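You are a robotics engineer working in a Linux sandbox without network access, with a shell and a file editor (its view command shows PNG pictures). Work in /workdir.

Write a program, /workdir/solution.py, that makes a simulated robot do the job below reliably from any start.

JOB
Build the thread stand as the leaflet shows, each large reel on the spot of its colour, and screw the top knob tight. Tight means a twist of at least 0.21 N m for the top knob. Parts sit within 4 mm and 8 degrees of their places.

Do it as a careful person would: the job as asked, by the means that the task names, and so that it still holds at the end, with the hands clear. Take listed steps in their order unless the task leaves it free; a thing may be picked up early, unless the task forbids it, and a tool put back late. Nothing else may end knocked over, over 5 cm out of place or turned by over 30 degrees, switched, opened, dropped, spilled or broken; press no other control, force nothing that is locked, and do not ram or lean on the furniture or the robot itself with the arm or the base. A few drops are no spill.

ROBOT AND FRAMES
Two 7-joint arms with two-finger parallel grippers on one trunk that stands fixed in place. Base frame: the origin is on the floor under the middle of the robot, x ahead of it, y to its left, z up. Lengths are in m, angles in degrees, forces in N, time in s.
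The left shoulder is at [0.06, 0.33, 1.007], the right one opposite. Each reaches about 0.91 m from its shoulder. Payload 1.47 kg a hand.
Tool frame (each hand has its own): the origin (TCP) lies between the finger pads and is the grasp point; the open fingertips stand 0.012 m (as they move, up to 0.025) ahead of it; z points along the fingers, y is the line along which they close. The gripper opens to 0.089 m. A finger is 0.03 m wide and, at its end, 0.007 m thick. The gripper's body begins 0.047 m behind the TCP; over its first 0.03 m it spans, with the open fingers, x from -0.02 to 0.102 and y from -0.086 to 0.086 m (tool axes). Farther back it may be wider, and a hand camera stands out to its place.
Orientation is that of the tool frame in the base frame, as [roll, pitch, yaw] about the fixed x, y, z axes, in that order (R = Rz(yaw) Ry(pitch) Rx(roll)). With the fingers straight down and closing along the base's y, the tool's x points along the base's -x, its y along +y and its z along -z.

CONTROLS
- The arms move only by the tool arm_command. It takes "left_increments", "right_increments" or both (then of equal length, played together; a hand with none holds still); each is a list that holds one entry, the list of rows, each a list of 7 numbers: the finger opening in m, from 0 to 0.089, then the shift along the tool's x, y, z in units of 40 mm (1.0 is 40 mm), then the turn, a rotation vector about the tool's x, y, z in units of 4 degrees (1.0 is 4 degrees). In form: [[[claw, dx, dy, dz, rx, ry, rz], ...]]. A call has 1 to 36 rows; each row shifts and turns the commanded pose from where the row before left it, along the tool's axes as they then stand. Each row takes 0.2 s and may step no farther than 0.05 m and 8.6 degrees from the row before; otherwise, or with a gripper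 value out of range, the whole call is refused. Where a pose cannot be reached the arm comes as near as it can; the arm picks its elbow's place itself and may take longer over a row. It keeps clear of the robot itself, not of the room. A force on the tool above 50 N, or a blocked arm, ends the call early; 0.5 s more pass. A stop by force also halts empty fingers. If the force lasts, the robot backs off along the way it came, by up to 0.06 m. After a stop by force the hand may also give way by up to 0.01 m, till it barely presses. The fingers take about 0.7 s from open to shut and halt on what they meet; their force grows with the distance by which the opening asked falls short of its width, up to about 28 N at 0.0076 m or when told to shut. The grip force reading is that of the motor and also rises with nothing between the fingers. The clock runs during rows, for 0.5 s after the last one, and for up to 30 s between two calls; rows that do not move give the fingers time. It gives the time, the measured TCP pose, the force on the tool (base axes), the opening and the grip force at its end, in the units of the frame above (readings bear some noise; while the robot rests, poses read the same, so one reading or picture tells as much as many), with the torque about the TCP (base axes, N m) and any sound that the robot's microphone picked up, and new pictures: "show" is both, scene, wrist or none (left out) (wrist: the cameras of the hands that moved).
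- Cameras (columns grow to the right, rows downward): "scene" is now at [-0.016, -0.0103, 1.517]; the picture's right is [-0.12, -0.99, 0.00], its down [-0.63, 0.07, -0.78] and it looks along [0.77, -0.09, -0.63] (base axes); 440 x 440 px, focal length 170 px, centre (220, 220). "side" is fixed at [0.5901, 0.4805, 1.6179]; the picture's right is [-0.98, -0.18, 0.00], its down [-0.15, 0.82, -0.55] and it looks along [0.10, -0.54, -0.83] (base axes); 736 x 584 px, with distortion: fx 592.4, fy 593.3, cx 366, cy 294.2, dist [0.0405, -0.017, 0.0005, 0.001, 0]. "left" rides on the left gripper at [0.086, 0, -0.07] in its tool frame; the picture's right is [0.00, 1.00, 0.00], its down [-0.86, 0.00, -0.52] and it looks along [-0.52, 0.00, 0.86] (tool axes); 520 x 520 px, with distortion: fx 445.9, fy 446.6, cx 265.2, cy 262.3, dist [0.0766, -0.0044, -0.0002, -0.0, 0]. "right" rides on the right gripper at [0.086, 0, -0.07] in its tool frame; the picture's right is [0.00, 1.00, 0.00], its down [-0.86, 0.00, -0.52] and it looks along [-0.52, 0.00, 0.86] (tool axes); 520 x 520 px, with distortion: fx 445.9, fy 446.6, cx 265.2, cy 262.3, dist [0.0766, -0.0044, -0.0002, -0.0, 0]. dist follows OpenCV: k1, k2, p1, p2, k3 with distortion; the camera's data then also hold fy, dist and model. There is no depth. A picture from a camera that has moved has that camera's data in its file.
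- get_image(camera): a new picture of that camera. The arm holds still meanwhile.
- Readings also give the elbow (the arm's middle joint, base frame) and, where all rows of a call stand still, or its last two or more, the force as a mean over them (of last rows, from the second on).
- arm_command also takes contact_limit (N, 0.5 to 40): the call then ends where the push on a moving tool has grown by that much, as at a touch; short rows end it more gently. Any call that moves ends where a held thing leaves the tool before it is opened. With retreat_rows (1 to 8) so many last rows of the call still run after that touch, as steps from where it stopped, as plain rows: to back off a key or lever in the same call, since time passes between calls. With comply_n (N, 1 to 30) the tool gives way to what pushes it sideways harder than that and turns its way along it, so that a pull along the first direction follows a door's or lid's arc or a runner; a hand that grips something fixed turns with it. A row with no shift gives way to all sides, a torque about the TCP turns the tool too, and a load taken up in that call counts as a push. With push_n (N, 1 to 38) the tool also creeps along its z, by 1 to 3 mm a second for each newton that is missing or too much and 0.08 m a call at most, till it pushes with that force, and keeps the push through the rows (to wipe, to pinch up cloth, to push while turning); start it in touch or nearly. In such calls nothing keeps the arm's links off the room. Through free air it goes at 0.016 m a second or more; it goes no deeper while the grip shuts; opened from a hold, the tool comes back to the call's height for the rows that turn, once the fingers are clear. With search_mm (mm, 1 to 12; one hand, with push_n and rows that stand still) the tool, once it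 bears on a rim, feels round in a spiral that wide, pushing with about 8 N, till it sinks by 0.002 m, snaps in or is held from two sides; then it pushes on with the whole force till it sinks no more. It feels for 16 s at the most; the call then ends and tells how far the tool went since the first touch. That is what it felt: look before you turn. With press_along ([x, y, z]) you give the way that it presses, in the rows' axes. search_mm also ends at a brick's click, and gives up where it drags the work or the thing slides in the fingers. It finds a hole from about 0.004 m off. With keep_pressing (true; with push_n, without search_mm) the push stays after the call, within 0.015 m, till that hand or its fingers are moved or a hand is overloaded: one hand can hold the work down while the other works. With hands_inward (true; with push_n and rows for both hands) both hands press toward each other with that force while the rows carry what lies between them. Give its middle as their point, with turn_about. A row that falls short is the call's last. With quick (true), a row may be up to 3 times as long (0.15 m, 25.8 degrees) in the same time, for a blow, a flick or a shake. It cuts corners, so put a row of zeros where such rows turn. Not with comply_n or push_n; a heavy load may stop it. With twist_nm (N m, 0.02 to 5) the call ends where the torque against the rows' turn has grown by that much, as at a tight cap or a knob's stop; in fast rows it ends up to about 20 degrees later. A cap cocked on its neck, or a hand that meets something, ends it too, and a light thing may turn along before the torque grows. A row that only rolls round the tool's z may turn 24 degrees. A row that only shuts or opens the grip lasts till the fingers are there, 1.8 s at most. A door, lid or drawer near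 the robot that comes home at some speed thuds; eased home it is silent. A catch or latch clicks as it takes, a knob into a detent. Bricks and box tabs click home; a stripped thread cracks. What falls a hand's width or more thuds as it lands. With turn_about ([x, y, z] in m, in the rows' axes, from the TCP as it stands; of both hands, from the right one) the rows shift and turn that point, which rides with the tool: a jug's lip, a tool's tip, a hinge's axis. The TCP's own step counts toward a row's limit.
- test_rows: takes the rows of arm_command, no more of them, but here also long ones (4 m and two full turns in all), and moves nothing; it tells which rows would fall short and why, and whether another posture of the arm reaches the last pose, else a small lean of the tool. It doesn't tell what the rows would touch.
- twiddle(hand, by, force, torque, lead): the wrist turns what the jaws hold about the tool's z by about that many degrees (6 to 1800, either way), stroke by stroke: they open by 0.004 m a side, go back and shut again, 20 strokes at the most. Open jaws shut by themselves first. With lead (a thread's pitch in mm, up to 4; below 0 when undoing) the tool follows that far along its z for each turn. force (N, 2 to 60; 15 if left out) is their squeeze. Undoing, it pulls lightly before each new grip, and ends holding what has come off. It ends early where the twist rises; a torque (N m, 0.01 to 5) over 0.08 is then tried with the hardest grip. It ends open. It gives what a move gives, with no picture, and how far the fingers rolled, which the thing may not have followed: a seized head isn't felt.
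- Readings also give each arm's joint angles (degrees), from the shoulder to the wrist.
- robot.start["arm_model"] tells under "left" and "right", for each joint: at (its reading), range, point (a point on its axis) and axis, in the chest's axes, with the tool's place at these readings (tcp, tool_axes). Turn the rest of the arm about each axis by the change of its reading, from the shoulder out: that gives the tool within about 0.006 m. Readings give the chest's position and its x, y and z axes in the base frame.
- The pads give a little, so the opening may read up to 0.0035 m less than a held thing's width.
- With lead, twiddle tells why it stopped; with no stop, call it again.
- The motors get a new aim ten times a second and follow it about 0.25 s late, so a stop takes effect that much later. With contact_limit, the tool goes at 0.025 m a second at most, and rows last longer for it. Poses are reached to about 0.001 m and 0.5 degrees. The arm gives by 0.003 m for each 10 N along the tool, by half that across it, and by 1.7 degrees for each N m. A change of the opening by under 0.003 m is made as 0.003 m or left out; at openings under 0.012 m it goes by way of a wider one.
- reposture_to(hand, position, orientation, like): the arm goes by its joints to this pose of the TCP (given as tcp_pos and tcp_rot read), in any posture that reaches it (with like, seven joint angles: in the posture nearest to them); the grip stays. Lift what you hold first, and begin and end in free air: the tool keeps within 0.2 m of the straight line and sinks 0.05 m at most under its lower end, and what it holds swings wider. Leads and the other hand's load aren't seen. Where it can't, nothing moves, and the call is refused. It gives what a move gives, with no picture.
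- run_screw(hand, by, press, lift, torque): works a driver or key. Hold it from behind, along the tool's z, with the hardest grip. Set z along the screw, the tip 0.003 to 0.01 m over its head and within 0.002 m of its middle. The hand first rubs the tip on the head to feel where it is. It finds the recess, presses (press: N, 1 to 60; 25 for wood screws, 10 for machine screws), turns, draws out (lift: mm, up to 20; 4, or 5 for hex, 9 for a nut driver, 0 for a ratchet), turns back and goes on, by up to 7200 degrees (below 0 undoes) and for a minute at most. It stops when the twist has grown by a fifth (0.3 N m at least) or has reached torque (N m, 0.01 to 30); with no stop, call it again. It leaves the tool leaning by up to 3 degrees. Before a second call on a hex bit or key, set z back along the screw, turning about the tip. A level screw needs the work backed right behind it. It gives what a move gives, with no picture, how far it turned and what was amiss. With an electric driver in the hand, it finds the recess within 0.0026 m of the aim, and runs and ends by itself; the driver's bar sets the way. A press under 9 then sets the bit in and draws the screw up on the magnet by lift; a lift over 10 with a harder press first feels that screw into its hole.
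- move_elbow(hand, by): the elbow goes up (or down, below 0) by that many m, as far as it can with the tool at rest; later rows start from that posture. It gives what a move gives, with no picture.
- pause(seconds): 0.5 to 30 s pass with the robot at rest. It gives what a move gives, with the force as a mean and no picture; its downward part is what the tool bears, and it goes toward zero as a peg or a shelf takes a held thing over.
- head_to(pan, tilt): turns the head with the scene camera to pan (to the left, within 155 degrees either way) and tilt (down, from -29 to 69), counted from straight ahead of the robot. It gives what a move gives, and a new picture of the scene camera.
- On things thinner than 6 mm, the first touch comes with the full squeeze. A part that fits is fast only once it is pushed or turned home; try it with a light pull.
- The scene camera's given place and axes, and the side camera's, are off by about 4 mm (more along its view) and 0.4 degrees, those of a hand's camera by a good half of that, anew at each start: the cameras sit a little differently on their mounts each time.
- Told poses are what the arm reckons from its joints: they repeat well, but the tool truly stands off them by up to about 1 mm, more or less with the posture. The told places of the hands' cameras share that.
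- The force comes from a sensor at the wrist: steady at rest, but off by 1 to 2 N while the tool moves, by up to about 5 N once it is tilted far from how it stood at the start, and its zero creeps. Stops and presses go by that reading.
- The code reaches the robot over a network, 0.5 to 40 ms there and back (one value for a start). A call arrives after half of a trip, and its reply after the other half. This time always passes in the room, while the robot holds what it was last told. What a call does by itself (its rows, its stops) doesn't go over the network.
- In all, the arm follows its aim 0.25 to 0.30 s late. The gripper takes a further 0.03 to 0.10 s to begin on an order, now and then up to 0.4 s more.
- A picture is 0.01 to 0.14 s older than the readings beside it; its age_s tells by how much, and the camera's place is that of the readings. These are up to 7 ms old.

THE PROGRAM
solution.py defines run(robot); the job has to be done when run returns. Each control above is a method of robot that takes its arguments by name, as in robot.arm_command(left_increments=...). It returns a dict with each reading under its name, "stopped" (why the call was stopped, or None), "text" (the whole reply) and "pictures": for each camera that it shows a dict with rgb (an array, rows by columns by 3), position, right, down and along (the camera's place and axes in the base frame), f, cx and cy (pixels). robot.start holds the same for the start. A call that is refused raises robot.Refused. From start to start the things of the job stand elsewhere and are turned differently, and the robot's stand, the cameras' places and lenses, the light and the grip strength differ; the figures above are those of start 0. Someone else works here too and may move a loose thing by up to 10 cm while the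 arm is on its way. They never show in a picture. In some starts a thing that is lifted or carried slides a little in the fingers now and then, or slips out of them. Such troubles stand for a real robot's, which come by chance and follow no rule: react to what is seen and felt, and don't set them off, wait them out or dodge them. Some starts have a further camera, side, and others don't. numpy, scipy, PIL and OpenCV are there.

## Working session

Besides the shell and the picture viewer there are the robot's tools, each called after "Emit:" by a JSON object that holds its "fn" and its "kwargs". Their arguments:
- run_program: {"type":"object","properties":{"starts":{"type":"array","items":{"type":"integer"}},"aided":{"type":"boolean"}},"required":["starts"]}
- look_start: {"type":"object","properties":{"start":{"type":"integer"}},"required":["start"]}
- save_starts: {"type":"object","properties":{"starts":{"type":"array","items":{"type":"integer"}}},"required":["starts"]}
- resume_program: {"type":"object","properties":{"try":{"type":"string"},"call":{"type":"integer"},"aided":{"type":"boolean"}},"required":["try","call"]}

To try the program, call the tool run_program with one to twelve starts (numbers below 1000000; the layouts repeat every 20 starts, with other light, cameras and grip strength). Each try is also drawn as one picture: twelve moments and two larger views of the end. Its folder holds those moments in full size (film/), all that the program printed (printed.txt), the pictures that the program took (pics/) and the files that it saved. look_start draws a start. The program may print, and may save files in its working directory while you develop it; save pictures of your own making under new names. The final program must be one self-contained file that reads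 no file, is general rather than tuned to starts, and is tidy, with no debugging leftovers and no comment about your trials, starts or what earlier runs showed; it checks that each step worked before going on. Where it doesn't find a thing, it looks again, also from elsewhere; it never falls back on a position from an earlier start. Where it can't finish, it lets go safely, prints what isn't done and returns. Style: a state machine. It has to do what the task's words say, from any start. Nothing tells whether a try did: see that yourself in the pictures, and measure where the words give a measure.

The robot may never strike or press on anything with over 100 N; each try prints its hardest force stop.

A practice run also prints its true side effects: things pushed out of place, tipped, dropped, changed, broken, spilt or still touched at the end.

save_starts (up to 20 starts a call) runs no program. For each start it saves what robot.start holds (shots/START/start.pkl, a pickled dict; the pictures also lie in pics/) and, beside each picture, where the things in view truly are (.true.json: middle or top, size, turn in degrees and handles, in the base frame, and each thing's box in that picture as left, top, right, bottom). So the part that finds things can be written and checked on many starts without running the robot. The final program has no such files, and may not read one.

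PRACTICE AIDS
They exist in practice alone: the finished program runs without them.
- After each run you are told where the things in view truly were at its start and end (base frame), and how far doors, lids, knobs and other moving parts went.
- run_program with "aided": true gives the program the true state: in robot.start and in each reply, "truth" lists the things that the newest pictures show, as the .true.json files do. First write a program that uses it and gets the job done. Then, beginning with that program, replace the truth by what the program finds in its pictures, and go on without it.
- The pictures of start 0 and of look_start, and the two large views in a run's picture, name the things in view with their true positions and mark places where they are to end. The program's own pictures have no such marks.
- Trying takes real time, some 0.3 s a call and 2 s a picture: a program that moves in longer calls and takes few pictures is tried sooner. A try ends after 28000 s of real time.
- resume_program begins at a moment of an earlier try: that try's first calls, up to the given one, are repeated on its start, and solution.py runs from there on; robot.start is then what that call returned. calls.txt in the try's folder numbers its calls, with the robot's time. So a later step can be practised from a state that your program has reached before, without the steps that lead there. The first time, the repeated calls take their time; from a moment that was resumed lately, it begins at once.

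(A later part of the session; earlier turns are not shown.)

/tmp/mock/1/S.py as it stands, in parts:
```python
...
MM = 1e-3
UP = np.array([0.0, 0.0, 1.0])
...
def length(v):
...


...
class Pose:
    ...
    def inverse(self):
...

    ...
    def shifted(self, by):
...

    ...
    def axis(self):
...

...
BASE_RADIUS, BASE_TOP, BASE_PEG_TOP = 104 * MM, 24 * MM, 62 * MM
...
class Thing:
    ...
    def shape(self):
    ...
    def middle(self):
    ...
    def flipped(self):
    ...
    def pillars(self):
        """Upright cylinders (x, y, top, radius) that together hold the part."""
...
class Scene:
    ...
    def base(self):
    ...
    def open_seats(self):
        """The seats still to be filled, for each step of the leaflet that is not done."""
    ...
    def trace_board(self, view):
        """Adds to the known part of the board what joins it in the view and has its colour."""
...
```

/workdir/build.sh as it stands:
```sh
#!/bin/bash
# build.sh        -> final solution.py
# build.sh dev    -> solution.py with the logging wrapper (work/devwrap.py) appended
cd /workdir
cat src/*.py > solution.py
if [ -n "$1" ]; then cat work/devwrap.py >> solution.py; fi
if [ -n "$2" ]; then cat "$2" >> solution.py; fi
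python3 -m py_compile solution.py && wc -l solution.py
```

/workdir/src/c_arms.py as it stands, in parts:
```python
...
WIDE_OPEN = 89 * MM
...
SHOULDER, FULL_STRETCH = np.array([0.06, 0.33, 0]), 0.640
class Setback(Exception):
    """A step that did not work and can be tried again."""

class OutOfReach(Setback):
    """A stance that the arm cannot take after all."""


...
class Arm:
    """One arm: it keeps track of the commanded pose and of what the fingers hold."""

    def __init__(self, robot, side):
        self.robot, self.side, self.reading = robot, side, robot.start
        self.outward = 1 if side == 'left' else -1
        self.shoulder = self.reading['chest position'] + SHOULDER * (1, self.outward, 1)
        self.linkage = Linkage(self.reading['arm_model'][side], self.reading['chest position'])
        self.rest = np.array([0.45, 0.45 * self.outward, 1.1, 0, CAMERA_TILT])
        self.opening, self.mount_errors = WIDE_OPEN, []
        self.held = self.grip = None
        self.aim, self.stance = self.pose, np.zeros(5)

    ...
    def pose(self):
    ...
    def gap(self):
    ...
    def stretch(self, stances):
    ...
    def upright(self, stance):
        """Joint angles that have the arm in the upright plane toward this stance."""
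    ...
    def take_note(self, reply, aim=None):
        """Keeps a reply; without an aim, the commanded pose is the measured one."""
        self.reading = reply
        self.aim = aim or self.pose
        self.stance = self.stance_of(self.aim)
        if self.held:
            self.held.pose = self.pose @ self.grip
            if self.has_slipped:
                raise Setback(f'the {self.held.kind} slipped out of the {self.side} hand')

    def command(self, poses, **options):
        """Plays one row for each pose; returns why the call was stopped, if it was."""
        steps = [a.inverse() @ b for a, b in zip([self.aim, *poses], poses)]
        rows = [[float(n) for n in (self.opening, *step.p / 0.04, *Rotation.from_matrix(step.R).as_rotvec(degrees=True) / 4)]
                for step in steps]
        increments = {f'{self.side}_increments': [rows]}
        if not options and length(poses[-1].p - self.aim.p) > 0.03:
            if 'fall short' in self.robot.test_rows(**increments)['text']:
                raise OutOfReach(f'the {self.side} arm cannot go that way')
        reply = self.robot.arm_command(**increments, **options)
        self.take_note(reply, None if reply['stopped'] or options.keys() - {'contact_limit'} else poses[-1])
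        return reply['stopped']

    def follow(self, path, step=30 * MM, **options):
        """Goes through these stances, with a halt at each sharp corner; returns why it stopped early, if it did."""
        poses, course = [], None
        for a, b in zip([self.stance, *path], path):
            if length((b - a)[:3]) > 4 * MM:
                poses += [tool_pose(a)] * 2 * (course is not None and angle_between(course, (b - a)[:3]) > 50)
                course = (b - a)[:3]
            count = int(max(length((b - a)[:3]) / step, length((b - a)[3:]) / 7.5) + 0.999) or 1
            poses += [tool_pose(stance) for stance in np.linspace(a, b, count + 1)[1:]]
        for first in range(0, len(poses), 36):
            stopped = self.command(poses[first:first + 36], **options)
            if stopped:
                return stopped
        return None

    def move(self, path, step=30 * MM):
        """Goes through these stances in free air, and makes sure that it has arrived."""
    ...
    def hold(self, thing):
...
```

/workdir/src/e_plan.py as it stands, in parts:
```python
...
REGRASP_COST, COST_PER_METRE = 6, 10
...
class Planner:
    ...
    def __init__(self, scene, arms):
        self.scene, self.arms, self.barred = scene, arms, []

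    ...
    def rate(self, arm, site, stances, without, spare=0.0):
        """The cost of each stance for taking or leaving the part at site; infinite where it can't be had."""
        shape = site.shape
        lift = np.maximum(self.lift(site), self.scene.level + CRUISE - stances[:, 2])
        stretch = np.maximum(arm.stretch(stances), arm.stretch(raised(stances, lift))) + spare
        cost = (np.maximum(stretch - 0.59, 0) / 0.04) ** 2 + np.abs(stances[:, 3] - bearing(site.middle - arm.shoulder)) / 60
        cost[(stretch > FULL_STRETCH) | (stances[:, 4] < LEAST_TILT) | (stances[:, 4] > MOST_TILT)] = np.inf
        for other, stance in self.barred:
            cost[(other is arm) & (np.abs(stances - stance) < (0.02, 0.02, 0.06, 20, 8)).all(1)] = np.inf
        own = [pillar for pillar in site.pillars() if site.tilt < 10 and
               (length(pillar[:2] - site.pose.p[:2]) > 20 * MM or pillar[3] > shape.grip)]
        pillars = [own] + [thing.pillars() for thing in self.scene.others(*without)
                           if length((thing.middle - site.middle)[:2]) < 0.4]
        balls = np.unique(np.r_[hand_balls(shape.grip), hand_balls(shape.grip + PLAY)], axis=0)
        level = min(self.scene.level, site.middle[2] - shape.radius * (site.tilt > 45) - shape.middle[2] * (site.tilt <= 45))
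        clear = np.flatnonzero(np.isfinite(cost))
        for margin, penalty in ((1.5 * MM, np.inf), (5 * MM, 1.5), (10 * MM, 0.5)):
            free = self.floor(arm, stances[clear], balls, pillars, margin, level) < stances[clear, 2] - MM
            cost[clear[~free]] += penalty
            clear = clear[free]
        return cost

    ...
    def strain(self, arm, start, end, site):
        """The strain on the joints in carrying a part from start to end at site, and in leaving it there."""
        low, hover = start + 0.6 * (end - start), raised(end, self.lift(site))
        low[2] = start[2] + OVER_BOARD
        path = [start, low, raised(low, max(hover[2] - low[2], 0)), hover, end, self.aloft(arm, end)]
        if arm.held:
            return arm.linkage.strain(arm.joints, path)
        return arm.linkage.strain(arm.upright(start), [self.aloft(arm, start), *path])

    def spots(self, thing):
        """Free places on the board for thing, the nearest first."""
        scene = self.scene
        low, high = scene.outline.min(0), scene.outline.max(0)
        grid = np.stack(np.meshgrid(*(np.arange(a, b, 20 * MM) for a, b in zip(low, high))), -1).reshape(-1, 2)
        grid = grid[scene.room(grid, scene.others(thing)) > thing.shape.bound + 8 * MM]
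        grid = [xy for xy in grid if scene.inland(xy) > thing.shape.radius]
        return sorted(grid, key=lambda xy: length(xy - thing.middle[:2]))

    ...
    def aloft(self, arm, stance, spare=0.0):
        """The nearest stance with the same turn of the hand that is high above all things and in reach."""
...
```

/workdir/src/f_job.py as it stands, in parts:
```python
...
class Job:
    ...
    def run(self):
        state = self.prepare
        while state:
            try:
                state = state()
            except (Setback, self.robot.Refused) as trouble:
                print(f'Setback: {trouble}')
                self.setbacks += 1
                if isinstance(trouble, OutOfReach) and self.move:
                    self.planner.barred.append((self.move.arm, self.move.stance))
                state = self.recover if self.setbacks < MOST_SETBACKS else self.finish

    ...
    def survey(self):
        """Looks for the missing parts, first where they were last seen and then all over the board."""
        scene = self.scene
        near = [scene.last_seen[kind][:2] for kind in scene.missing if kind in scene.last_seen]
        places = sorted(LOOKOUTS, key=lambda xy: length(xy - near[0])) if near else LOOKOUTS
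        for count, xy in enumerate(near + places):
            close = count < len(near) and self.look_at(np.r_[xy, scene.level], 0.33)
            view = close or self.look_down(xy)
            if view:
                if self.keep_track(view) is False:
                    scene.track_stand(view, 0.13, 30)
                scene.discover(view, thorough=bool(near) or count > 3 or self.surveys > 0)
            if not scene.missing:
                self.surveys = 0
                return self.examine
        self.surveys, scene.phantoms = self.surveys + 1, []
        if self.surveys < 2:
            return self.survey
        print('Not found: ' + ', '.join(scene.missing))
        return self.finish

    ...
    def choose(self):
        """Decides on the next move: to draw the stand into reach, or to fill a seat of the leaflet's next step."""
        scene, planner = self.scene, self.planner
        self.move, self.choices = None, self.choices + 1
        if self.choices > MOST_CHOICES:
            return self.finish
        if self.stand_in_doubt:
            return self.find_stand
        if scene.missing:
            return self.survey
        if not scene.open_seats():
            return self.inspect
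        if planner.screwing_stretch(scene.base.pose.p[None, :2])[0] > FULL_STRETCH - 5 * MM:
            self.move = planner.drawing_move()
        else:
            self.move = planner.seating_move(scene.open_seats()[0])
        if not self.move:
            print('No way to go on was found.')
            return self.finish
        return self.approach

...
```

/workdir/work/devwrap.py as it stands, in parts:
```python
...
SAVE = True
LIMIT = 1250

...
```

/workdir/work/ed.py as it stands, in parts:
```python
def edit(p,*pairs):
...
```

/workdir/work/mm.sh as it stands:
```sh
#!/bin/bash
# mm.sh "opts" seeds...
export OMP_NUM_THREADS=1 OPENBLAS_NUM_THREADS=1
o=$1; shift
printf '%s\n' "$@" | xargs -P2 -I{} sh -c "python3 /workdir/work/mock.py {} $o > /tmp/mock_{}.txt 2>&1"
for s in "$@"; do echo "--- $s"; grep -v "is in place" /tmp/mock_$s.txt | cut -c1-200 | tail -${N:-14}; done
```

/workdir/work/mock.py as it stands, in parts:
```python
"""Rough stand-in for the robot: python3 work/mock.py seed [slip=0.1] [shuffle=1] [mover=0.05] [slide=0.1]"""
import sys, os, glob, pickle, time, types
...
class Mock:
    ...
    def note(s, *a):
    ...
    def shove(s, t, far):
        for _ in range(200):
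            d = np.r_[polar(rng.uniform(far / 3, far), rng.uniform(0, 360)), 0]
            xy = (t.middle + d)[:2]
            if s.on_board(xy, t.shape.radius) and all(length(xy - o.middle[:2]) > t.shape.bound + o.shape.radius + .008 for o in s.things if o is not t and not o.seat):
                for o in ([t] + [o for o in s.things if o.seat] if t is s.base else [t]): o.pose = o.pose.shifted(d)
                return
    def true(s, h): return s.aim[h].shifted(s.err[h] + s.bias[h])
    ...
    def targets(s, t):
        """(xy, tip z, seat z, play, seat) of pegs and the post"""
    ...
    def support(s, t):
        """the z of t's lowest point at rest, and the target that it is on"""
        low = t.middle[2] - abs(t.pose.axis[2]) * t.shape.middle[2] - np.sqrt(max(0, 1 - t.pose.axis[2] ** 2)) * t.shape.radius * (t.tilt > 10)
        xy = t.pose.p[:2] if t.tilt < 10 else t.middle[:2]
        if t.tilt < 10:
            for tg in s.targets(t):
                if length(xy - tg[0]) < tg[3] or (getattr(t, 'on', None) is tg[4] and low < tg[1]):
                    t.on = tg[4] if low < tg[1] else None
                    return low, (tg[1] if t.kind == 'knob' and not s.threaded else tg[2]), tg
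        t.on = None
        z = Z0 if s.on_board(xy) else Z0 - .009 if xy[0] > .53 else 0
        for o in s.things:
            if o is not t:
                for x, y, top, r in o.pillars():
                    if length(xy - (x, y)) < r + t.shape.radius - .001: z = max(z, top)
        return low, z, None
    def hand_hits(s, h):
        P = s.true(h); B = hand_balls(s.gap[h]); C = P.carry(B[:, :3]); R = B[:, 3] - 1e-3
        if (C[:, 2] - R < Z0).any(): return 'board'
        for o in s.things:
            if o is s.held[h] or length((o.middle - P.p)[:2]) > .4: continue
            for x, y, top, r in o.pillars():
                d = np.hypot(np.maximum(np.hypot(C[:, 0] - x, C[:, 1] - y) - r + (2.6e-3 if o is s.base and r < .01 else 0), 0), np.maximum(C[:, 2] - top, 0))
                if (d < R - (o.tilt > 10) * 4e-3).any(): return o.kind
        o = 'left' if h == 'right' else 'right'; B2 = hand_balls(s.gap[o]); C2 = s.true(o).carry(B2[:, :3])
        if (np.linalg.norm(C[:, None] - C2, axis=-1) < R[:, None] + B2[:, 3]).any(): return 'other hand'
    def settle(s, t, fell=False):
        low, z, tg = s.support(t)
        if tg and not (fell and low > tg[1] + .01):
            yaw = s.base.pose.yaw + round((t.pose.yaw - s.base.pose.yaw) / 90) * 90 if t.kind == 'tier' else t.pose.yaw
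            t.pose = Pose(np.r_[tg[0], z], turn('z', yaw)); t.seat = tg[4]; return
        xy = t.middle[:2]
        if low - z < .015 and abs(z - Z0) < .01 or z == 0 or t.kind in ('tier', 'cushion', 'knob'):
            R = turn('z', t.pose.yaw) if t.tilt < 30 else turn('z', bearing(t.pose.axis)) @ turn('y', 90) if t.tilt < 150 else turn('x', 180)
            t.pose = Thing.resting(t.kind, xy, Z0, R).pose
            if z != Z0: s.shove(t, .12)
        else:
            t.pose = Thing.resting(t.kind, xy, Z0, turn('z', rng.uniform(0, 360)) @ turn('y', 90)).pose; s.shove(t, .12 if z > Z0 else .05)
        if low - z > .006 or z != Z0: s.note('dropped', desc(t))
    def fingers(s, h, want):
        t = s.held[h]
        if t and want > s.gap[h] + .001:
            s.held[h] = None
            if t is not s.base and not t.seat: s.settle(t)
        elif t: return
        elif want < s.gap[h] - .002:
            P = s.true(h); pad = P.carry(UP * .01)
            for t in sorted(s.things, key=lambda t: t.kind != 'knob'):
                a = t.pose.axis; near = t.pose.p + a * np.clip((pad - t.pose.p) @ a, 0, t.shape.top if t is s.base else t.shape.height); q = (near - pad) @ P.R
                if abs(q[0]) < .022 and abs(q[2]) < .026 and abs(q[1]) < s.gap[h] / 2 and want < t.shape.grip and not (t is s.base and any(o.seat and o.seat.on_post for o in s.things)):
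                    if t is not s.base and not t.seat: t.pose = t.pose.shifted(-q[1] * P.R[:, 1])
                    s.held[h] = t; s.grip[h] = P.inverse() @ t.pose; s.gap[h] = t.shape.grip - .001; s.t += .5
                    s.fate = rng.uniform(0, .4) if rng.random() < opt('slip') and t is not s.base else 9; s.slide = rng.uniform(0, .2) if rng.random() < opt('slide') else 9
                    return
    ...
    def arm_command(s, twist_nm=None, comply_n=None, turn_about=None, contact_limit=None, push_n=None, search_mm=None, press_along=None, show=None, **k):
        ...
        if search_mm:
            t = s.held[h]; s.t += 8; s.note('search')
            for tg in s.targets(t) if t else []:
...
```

```bash
cd /workdir && awk '/^== (align|lower|grasp|approach|release|examine).* column\(|fit column|SETBACK/' /tmp/mock/11/log.txt | cut -c1-170 | head -44
```

```text
== approach t179 right column(773.4,-388.8,748.8;t0.1 y-0) pitch47 -> column column(652.5,-48.1,772.6;t0.0 y37)
      fit column(773.4,-388.8,748.8;t0.1 y-0) -> (773.5,-388.9,749.5;t0.0 y0) s1.00 n109 v1.00
      fit column(773.5,-388.9,824.5;t180.0 y164) -> (773.5,-388.9,824.5;t180.0 y-76) s1.00 n109 v1.00
      fit column(773.5,-388.9,749.5;t0.0 y0) -> (773.5,-388.9,749.5;t0.0 y0) s1.00 n109 v1.00
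== grasp t191 right column(773.5,-388.9,749.5;t0.0 y0) pitch47 -> column column(652.5,-48.1,772.6;t0.0 y37)
   SETBACK the column slipped out of the right hand
== approach t214 right column(822.4,-303.5,765.1;t90.0 y42) pitch147 ->  column(628.6,-496.7,763.6;t90.0 y60)
      fit column(822.4,-303.5,765.1;t90.0 y42) -> (822.4,-303.5,765.3;t90.1 y42) s0.98 n211 v1.00
== grasp t224 right column(822.4,-303.5,765.3;t90.1 y42) pitch147 ->  column(628.6,-496.7,763.6;t90.0 y60)
== align t234 right column(628.6,-496.0,775.8;t89.9 y60) pitch147 ->  column(628.6,-496.7,763.6;t90.0 y60)
      fit column(628.6,-496.0,775.8;t89.9 y60) -> (628.8,-496.1,775.8;t89.9 y60) s0.94 n159 v1.00
== lower t234 right column(628.8,-496.1,775.8;t89.9 y60) pitch147 ->  column(628.6,-496.7,763.6;t90.0 y60)
== release t235 right column(629.5,-496.5,764.3;t89.9 y60) pitch147 ->  column(628.6,-496.7,763.6;t90.0 y60)
      fit column(628.6,-496.7,763.6;t90.0 y60) -> (629.4,-496.5,765.3;t90.2 y60) s0.95 n205 v1.00
== approach t237 right column(629.4,-496.5,765.3;t90.2 y60) pitch57 ->  column(647.4,-464.2,748.6;t0.0 y0)
      fit column(629.4,-496.5,765.3;t90.2 y60) -> (628.9,-497.4,762.3;t90.2 y60) s0.86 n160 v0.88
== grasp t248 right column(628.9,-497.4,762.3;t90.2 y60) pitch57 ->  column(647.4,-464.2,748.6;t0.0 y0)
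== align t258 right column(647.1,-464.7,760.2;t0.0 y-15) pitch57 ->  column(647.4,-464.2,748.6;t0.0 y0)
      fit column(647.1,-464.7,760.2;t0.0 y-15) -> (647.2,-464.9,760.0;t0.1 y-15) s0.90 n148 v1.00
== lower t258 right column(647.2,-464.9,760.0;t0.1 y-15) pitch57 ->  column(647.4,-464.2,748.6;t0.0 y0)
== release t259 right column(647.1,-464.2,749.1;t0.1 y-15) pitch57 ->  column(647.4,-464.2,748.6;t0.0 y0)
      fit column(647.4,-464.2,748.6;t0.0 y-15) -> (647.0,-464.1,749.7;t0.1 y-15) s0.97 n146 v1.00
== approach t261 right column(647.0,-464.1,749.7;t0.1 y-15) pitch35 -> column column(652.5,-48.1,772.8;t0.0 y37)
      fit column(647.0,-464.1,749.7;t0.1 y-15) -> (647.2,-464.1,749.0;t0.0 y-15) s0.96 n142 v1.00
      fit column(647.1,-464.2,824.0;t180.0 y59) -> (647.1,-464.2,824.0;t179.9 y44) s0.96 n141 v1.00
      fit column(647.2,-464.1,749.0;t0.0 y-15) -> (647.3,-464.1,749.0;t0.1 y-15) s0.96 n141 v1.00
== grasp t270 right column(647.2,-464.1,749.0;t0.0 y-15) pitch35 -> column column(652.5,-48.1,772.8;t0.0 y37)
== align t284 right column(652.7,-47.4,956.9;t0.0 y30) pitch35 -> column column(652.5,-48.1,772.8;t0.0 y37)
      fit column(652.7,-47.4,956.9;t0.0 y30) -> (652.9,-47.5,957.1;t0.1 y30) s0.80 n116 v0.97
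== lower t285 right column(652.7,-45.6,956.2;t0.1 y30) pitch35 -> column column(652.5,-45.6,772.8;t0.0 y37)
== align t314 right column(652.1,-45.4,957.0;t0.1 y30) pitch35 -> column column(652.5,-45.6,772.8;t0.0 y37)
      fit column(652.1,-45.4,957.0;t0.1 y30) -> (652.0,-45.6,957.0;t0.1 y30) s0.83 n123 v0.97
== lower t315 right column(652.7,-45.3,956.9;t0.1 y30) pitch35 -> column column(652.5,-45.7,772.8;t0.0 y37)
   SETBACK the column does not go down to its place
== align t349 right column(767.2,55.7,760.5;t0.1 y30) pitch35 ->  column(767.4,55.8,748.8;t0.0 y0)
      fit column(767.2,55.7,760.5;t0.1 y30) -> (767.3,55.7,760.6;t0.1 y30) s0.92 n143 v1.00
== lower t349 right column(767.3,55.7,760.6;t0.1 y30) pitch35 ->  column(767.4,55.8,748.8;t0.0 y0)
== release t350 right column(767.2,55.5,748.3;t0.1 y30) pitch35 ->  column(767.4,55.8,748.8;t0.0 y0)
      fit column(767.4,55.8,748.8;t0.0 y30) -> (767.1,55.6,749.1;t0.1 y30) s0.96 n145 v1.00
== approach t352 left column(767.1,55.6,749.1;t0.1 y30) pitch47 -> column column(652.5,-45.7,772.7;t0.0 y37)
      fit column(767.1,55.6,749.1;t0.1 y30) -> (767.3,53.6,749.5;t0.0 y30) s1.00 n110 v1.00
      fit column(767.4,53.6,824.5;t180.0 y-102) -> (767.4,53.6,824.5;t180.0 y-127) s1.00 n110 v1.00
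      fit column(767.3,53.6,749.5;t0.0 y30) -> (767.3,53.6,749.5;t0.0 y30) s1.00 n110 v1.00
== grasp t364 left column(767.3,53.6,749.5;t0.0 y30) pitch47 -> column column(652.5,-45.7,772.7;t0.0 y37)
```

```bash
cd /workdir && python3 - <<'EOF'
import sys; sys.path.insert(0,'work')
from ed import edit
edit('src/c_arms.py',
'''        for first in range(0, len(poses), 36):
            stopped = self.command(poses[first:first + 36], **options)
''','''        rows = 36 if abs(path[-1][3] - self.stance[3]) < 160 else 20    # less than half a turn in one call
        for first in range(0, len(poses), rows):
            stopped = self.command(poses[first:first + rows], **options)
''',
'''        if not options and length(poses[-1].p - self.aim.p) > 0.03:''',
'''        if not options and (len(poses) > 6 or length(poses[-1].p - self.aim.p) > 0.03):''')
edit('src/e_plan.py',
'''        if arm.held:
            return arm.linkage.strain(arm.joints, path)
        return arm.linkage.strain(arm.upright(start), [self.aloft(arm, start), *path])
''','''        beyond = max(arm.stretch(np.linspace(path[:-1], path[1:], 12)).max() - FULL_STRETCH, 0) / (4 * MM)
        if arm.held:
            return beyond + arm.linkage.strain(arm.joints, path)
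        return beyond + arm.linkage.strain(arm.upright(start), [self.aloft(arm, start), *path])
''',
'''> thing.shape.radius]''','''> (thing.shape.bound if thing.tilt > 20 else thing.shape.radius)]''')
edit('src/f_job.py',
'''            if not scene.missing:
                self.surveys = 0
                return self.examine
''','''            if not scene.missing:
                return self.examine
''',
'''        if not scene.open_seats():
            return self.inspect
''','''        self.surveys = 0
        if not scene.open_seats():
            return self.inspect
''')
edit('work/mock.py',
'''        for _ in range(200):
            d =''','''        for i in range(2000):
            far *= 1 + .002 * (i > 200)
            d =''',
'''; s.shove(t, .12 if z > Z0 else .05)
''','''
            pil = np.concatenate([o.pillars() for o in s.things if o is not t]); pil = pil[(pil[:, 2] > Z0 + .026) & (pil[:, 3] != .0657)]
            if length(xy - s.base.pose.p[:2]) < .09 and (np.linalg.norm(t.pillars()[:, None, :2] - pil[:, :2], axis=-1) - pil[:, 3] - t.shape.radius).min() > 0: t.pose = t.pose.shifted(UP * BASE_TOP)
            else: s.shove(t, .12 if z > Z0 else .05)
''',
'''s.note('search')''','''s.note('search', t and np.round(min((tg[0] - t.pose.p[:2] for tg in s.targets(t)), key=length) * 1e3, 1))''')
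EOF
N=12 timeout 560 work/mm.sh "shuffle=1 slip=0.2 slide=0.1 mover=0.02" 7 8 9 11
```

```text
--- 7
Setback: the small slipped out of the right hand
MOCK t584 LIMIT right None [ 23. -20. -10. 166.   3. -27.  -6.]
MOCK t694 slip knob
MOCK t694 dropped knob(626.2,258.1,748.7;t0.0 y-91)
Setback: the knob slipped out of the left hand
MOCK t747 slip knob
MOCK t747 dropped knob(719.8,48.3,748.7;t0.0 y-134)
Setback: the knob slipped out of the right hand
The top knob is tight.
The stand is built; its knob takes 0.33 N m.
END t844 calls 653
RESULT seed 7 OK wall 145
--- 8
Setback: the fingers did not get the column
MOCK t742 LIMIT right None [  -0.   58.   20.   71.  -27.   35. -166.]
MOCK t743 COLLISION right column None
MOCK t743 LIMIT right None [  -0.   56.   21.   71.  -27.   37. -166.]
MOCK t764 LIMIT right column [ 27.  58. -20.  71.  27.  35. 165.]
Setback: the fingers did not get the column
MOCK t765 LIMIT right None [ 27.  58. -20.  71.  27.  35. 165.]
MOCK t766 COLLISION right column None
MOCK t766 LIMIT right None [ 28.  53. -22.  71.  26.  40. 167.]
Not done: column, upper tier, small reel 1, small reel 2, small reel 3, small reel 4, pincushion, top knob, tightening the knob
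END t772 calls 647
RESULT seed 8 FAIL column(799.8,-190.5,763.7;t90.0 y104) tier(744.2,-259.0,748.7;t0.0 y79) cushion(661.7,-385.3,748.7;t0.0 y89) knob(604.4,286.7,748.7;t0.0 y-81) small(579.7,-206.6,748.7;t0.0 y23) sma
--- 9
MOCK t402 dropped small(595.5,-221.2,748.7;t0.0 y84)
Setback: the small slipped out of the left hand
MOCK t464 slip small
MOCK t464 dropped small(594.0,-225.2,762.7;t90.0 y69)
Setback: the small slipped out of the right hand
MOCK t568 slip cushion
MOCK t568 dropped cushion(755.3,-160.1,748.7;t0.0 y6)
Setback: the cushion slipped out of the right hand
The top knob is tight.
The stand is built; its knob takes 0.33 N m.
END t688 calls 518
RESULT seed 9 OK wall 118
--- 11
MOCK t347 search [-0.1 -0.6]
MOCK t356 search [0.2 0.5]
MOCK t356 COLLISION left seat column
Setback: the column does not go down to its place
MOCK t381 slip column
MOCK t381 dropped column(571.1,134.3,763.7;t90.0 y-60)
Setback: the column slipped out of the left hand
MOCK t500 moved cushion(745.2,-450.9,748.7;t0.0 y-25)
The top knob is tight.
The stand is built; its knob takes 0.33 N m.
END t725 calls 521
RESULT seed 11 OK wall 106
```

```bash
cd /workdir && python3 - <<'EOF'
import sys; sys.path.insert(0,'work')
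from ed import edit
edit('src/c_arms.py',
'''class OutOfReach(Setback):''','''class Slip(Setback):
    """A part has left the fingers."""


class OutOfReach(Setback):''',
'''raise Setback(f'the {self.held.kind} slipped''','''raise Slip(f'the {self.held.kind} slipped''')
edit('src/e_plan.py',
'''        for other, stance in self.barred:
            cost[(other is arm) & (np.abs(stances - stance) < (0.02, 0.02, 0.06, 20, 8)).all(1)] = np.inf
''','''        failures = sum((np.abs(stances - stance) < (0.02, 0.02, 0.06, 20, 8)).all(1) for stance in arm.failed)
        cost += np.where(failures > 1, np.inf, REGRASP_COST * failures)
''',
'''        self.scene, self.arms, self.barred = scene, arms, []''','''        self.scene, self.arms = scene, arms''')
edit('src/c_arms.py',
'''        self.opening, self.mount_errors = WIDE_OPEN, []
''','''        self.opening, self.mount_errors, self.failed = WIDE_OPEN, [], []
''',
'''    """One arm: it keeps track of the commanded pose and of what the fingers hold."""''',
'''    """One arm: it keeps track of the commanded pose, of what the fingers hold, and of stances that have failed."""''')
edit('src/f_job.py',
'''                if isinstance(trouble, OutOfReach) and self.move:
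                    self.planner.barred.append((self.move.arm, self.move.stance))
''','''                if self.move and not isinstance(trouble, Slip):
                    self.move.arm.failed.append(self.move.stance)
''')
edit('work/mock.py',
'''s.gap[h] = t.shape.grip - .001; s.t += .5''','''s.gap[h] = (t.shape.top if abs(s.grip[h].axis[1]) > .7 else t.shape.grip) - .001; s.t += .5''',
'''        low = t.middle[2] -''','''        if t.kind == 'column' and t.tilt > 150:
            t.pose = t.flipped().pose
            for h in s.held:
                if s.held[h] is t: s.grip[h] = s.true(h).inverse() @ t.pose
        low = t.middle[2] -''',
'''                if (d < R - (o.tilt > 10) * 4e-3).any(): return o.kind''',
'''                if (d < R - (o.tilt > 10) * (4e-3 + 9e-3 * (abs(o.pose.axis @ P.R[:, 1]) > .9))).any(): return o.kind''')
EOF
N=10 timeout 570 work/mm.sh "shuffle=1 slip=0.2 slide=0.1 mover=0.02" 8 11 13 14 15 16 17 18;  grep -c "^== shift" /tmp/mock/{8,11,13,14,15,16,17,18}/log.txt
```

```text
--- 8
MOCK t413 LIMIT right None [   3.   48.   25.   46.  -21.   69. -172.]
MOCK t420 LIMIT right column [  -0.   58.   20.   71.  -27.   35. -166.]
MOCK t422 slip column
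MOCK t422 dropped column(837.6,-82.5,763.7;t90.0 y-145)
Setback: the column slipped out of the right hand
MOCK t423 LIMIT right None [   4.   56.   22.   66.  -27.   41. -165.]
No way to go on was found.
Not done: column, upper tier, small reel 1, small reel 2, small reel 3, small reel 4, pincushion, top knob, tightening the knob
END t441 calls 353
RESULT seed 8 FAIL column(837.6,-82.5,763.7;t90.0 y-145) tier(744.2,-259.0,748.7;t0.0 y79) cushion(661.7,-385.3,748.7;t0.0 y89) knob(604.4,286.7,748.7;t0.0 y-81) small(579.7,-206.6,748.7;t0.0 y23) sma
--- 11
MOCK t428 dropped small(561.3,-166.9,762.7;t90.0 y-5)
Setback: the small slipped out of the left hand
MOCK t538 slip small
MOCK t538 dropped small(603.0,-225.0,762.7;t90.0 y96)
Setback: the small slipped out of the right hand
MOCK t674 slid knob
The top knob is tight.
The stand is built; its knob takes 0.33 N m.
END t744 calls 578
RESULT seed 11 OK wall 124
--- 13
Setback: the green slipped out of the left hand
MOCK t92 COLLISION left green None
MOCK t371 slip small
MOCK t371 dropped small(609.1,-214.5,762.7;t90.0 y165)
Setback: the small slipped out of the right hand
MOCK t449 slid cushion
The top knob is tight.
The stand is built; its knob takes 0.33 N m.
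END t545 calls 401
RESULT seed 13 OK wall 77
--- 14
MOCK t358 moved small(592.2,-215.5,748.7;t0.0 y-119)
Setback: the fingers did not get the small
MOCK t386 slip small
MOCK t386 dropped small(673.8,-215.5,762.7;t90.0 y141)
Setback: the small slipped out of the right hand
MOCK t598 slid knob
The top knob is tight.
The stand is built; its knob takes 0.33 N m.
END t665 calls 507
RESULT seed 14 OK wall 102
--- 15
MOCK t419 slid knob
The top knob is tight.
The stand is built; its knob takes 0.33 N m.
END t487 calls 354
RESULT seed 15 OK wall 67
--- 16
Setback: the small slipped out of the left hand
MOCK t553 touch knob
MOCK t667 slid knob
MOCK t697 slip knob
MOCK t697 dropped knob(588.2,-198.0,748.7;t0.0 y33)
Setback: the knob slipped out of the right hand
The top knob is tight.
The stand is built; its knob takes 0.33 N m.
END t763 calls 598
RESULT seed 16 OK wall 127
--- 17
MOCK t225 FASTJOINT right tier 29 [  1.  22.  21. 113.  74.  -4. -82.]
MOCK t277 slip small
MOCK t277 dropped small(637.7,-195.7,762.7;t90.0 y178)
Setback: the small slipped out of the right hand
MOCK t309 FASTJOINT right small 28 [ 14.  23.  -3. 124. -88.  11. 106.]
The top knob is tight.
The stand is built; its knob takes 0.33 N m.
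END t513 calls 375
RESULT seed 17 OK wall 75
--- 18
Setback: the column slipped out of the right hand
MOCK t301 slid column
MOCK t301 slip column
MOCK t301 dropped column(644.5,106.4,748.7;t0.0 y40)
Setback: the column slipped out of the right hand
MOCK t303 COLLISION right column None
The top knob is tight.
The stand is built; its knob takes 0.33 N m.
END t589 calls 431
RESULT seed 18 OK wall 83
/tmp/mock/8/log.txt:1
/tmp/mock/11/log.txt:0
/tmp/mock/13/log.txt:0
/tmp/mock/14/log.txt:0
/tmp/mock/15/log.txt:0
/tmp/mock/16/log.txt:0
/tmp/mock/17/log.txt:0
/tmp/mock/18/log.txt:0
```

```bash
cd /workdir && sed -i 's/^LIMIT = 1250/LIMIT = 1400/' work/devwrap.py && N=8 work/mm.sh "extra=x_drop.py" 1 2 && ./build.sh dev work/x_drop.py && rm -rf work/src_010 && cp -r src work/src_010
```

```text
--- 1
MOCK t340 FASTJOINT left column 28 [  -7.   30.   19.  114.   93.    9. -119.]
DROP tier(677.8,-135.0,955.6;t0.0 y-0)
MOCK t402 dropped tier(728.0,-235.8,748.7;t0.0 y0)
Setback: the tier slipped out of the right hand
The top knob is tight.
The stand is built; its knob takes 0.33 N m.
END t646 calls 487
RESULT seed 1 OK wall 114
--- 2
Setback: the column slipped out of the right hand
DROP tier(673.5,-96.7,956.5;t0.0 y0)
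MOCK t358 dropped tier(734.5,-251.8,748.7;t0.0 y-0)
Setback: the tier slipped out of the right hand
The top knob is tight.
The stand is built; its knob takes 0.33 N m.
END t606 calls 448
RESULT seed 2 OK wall 95
2041 solution.py
```

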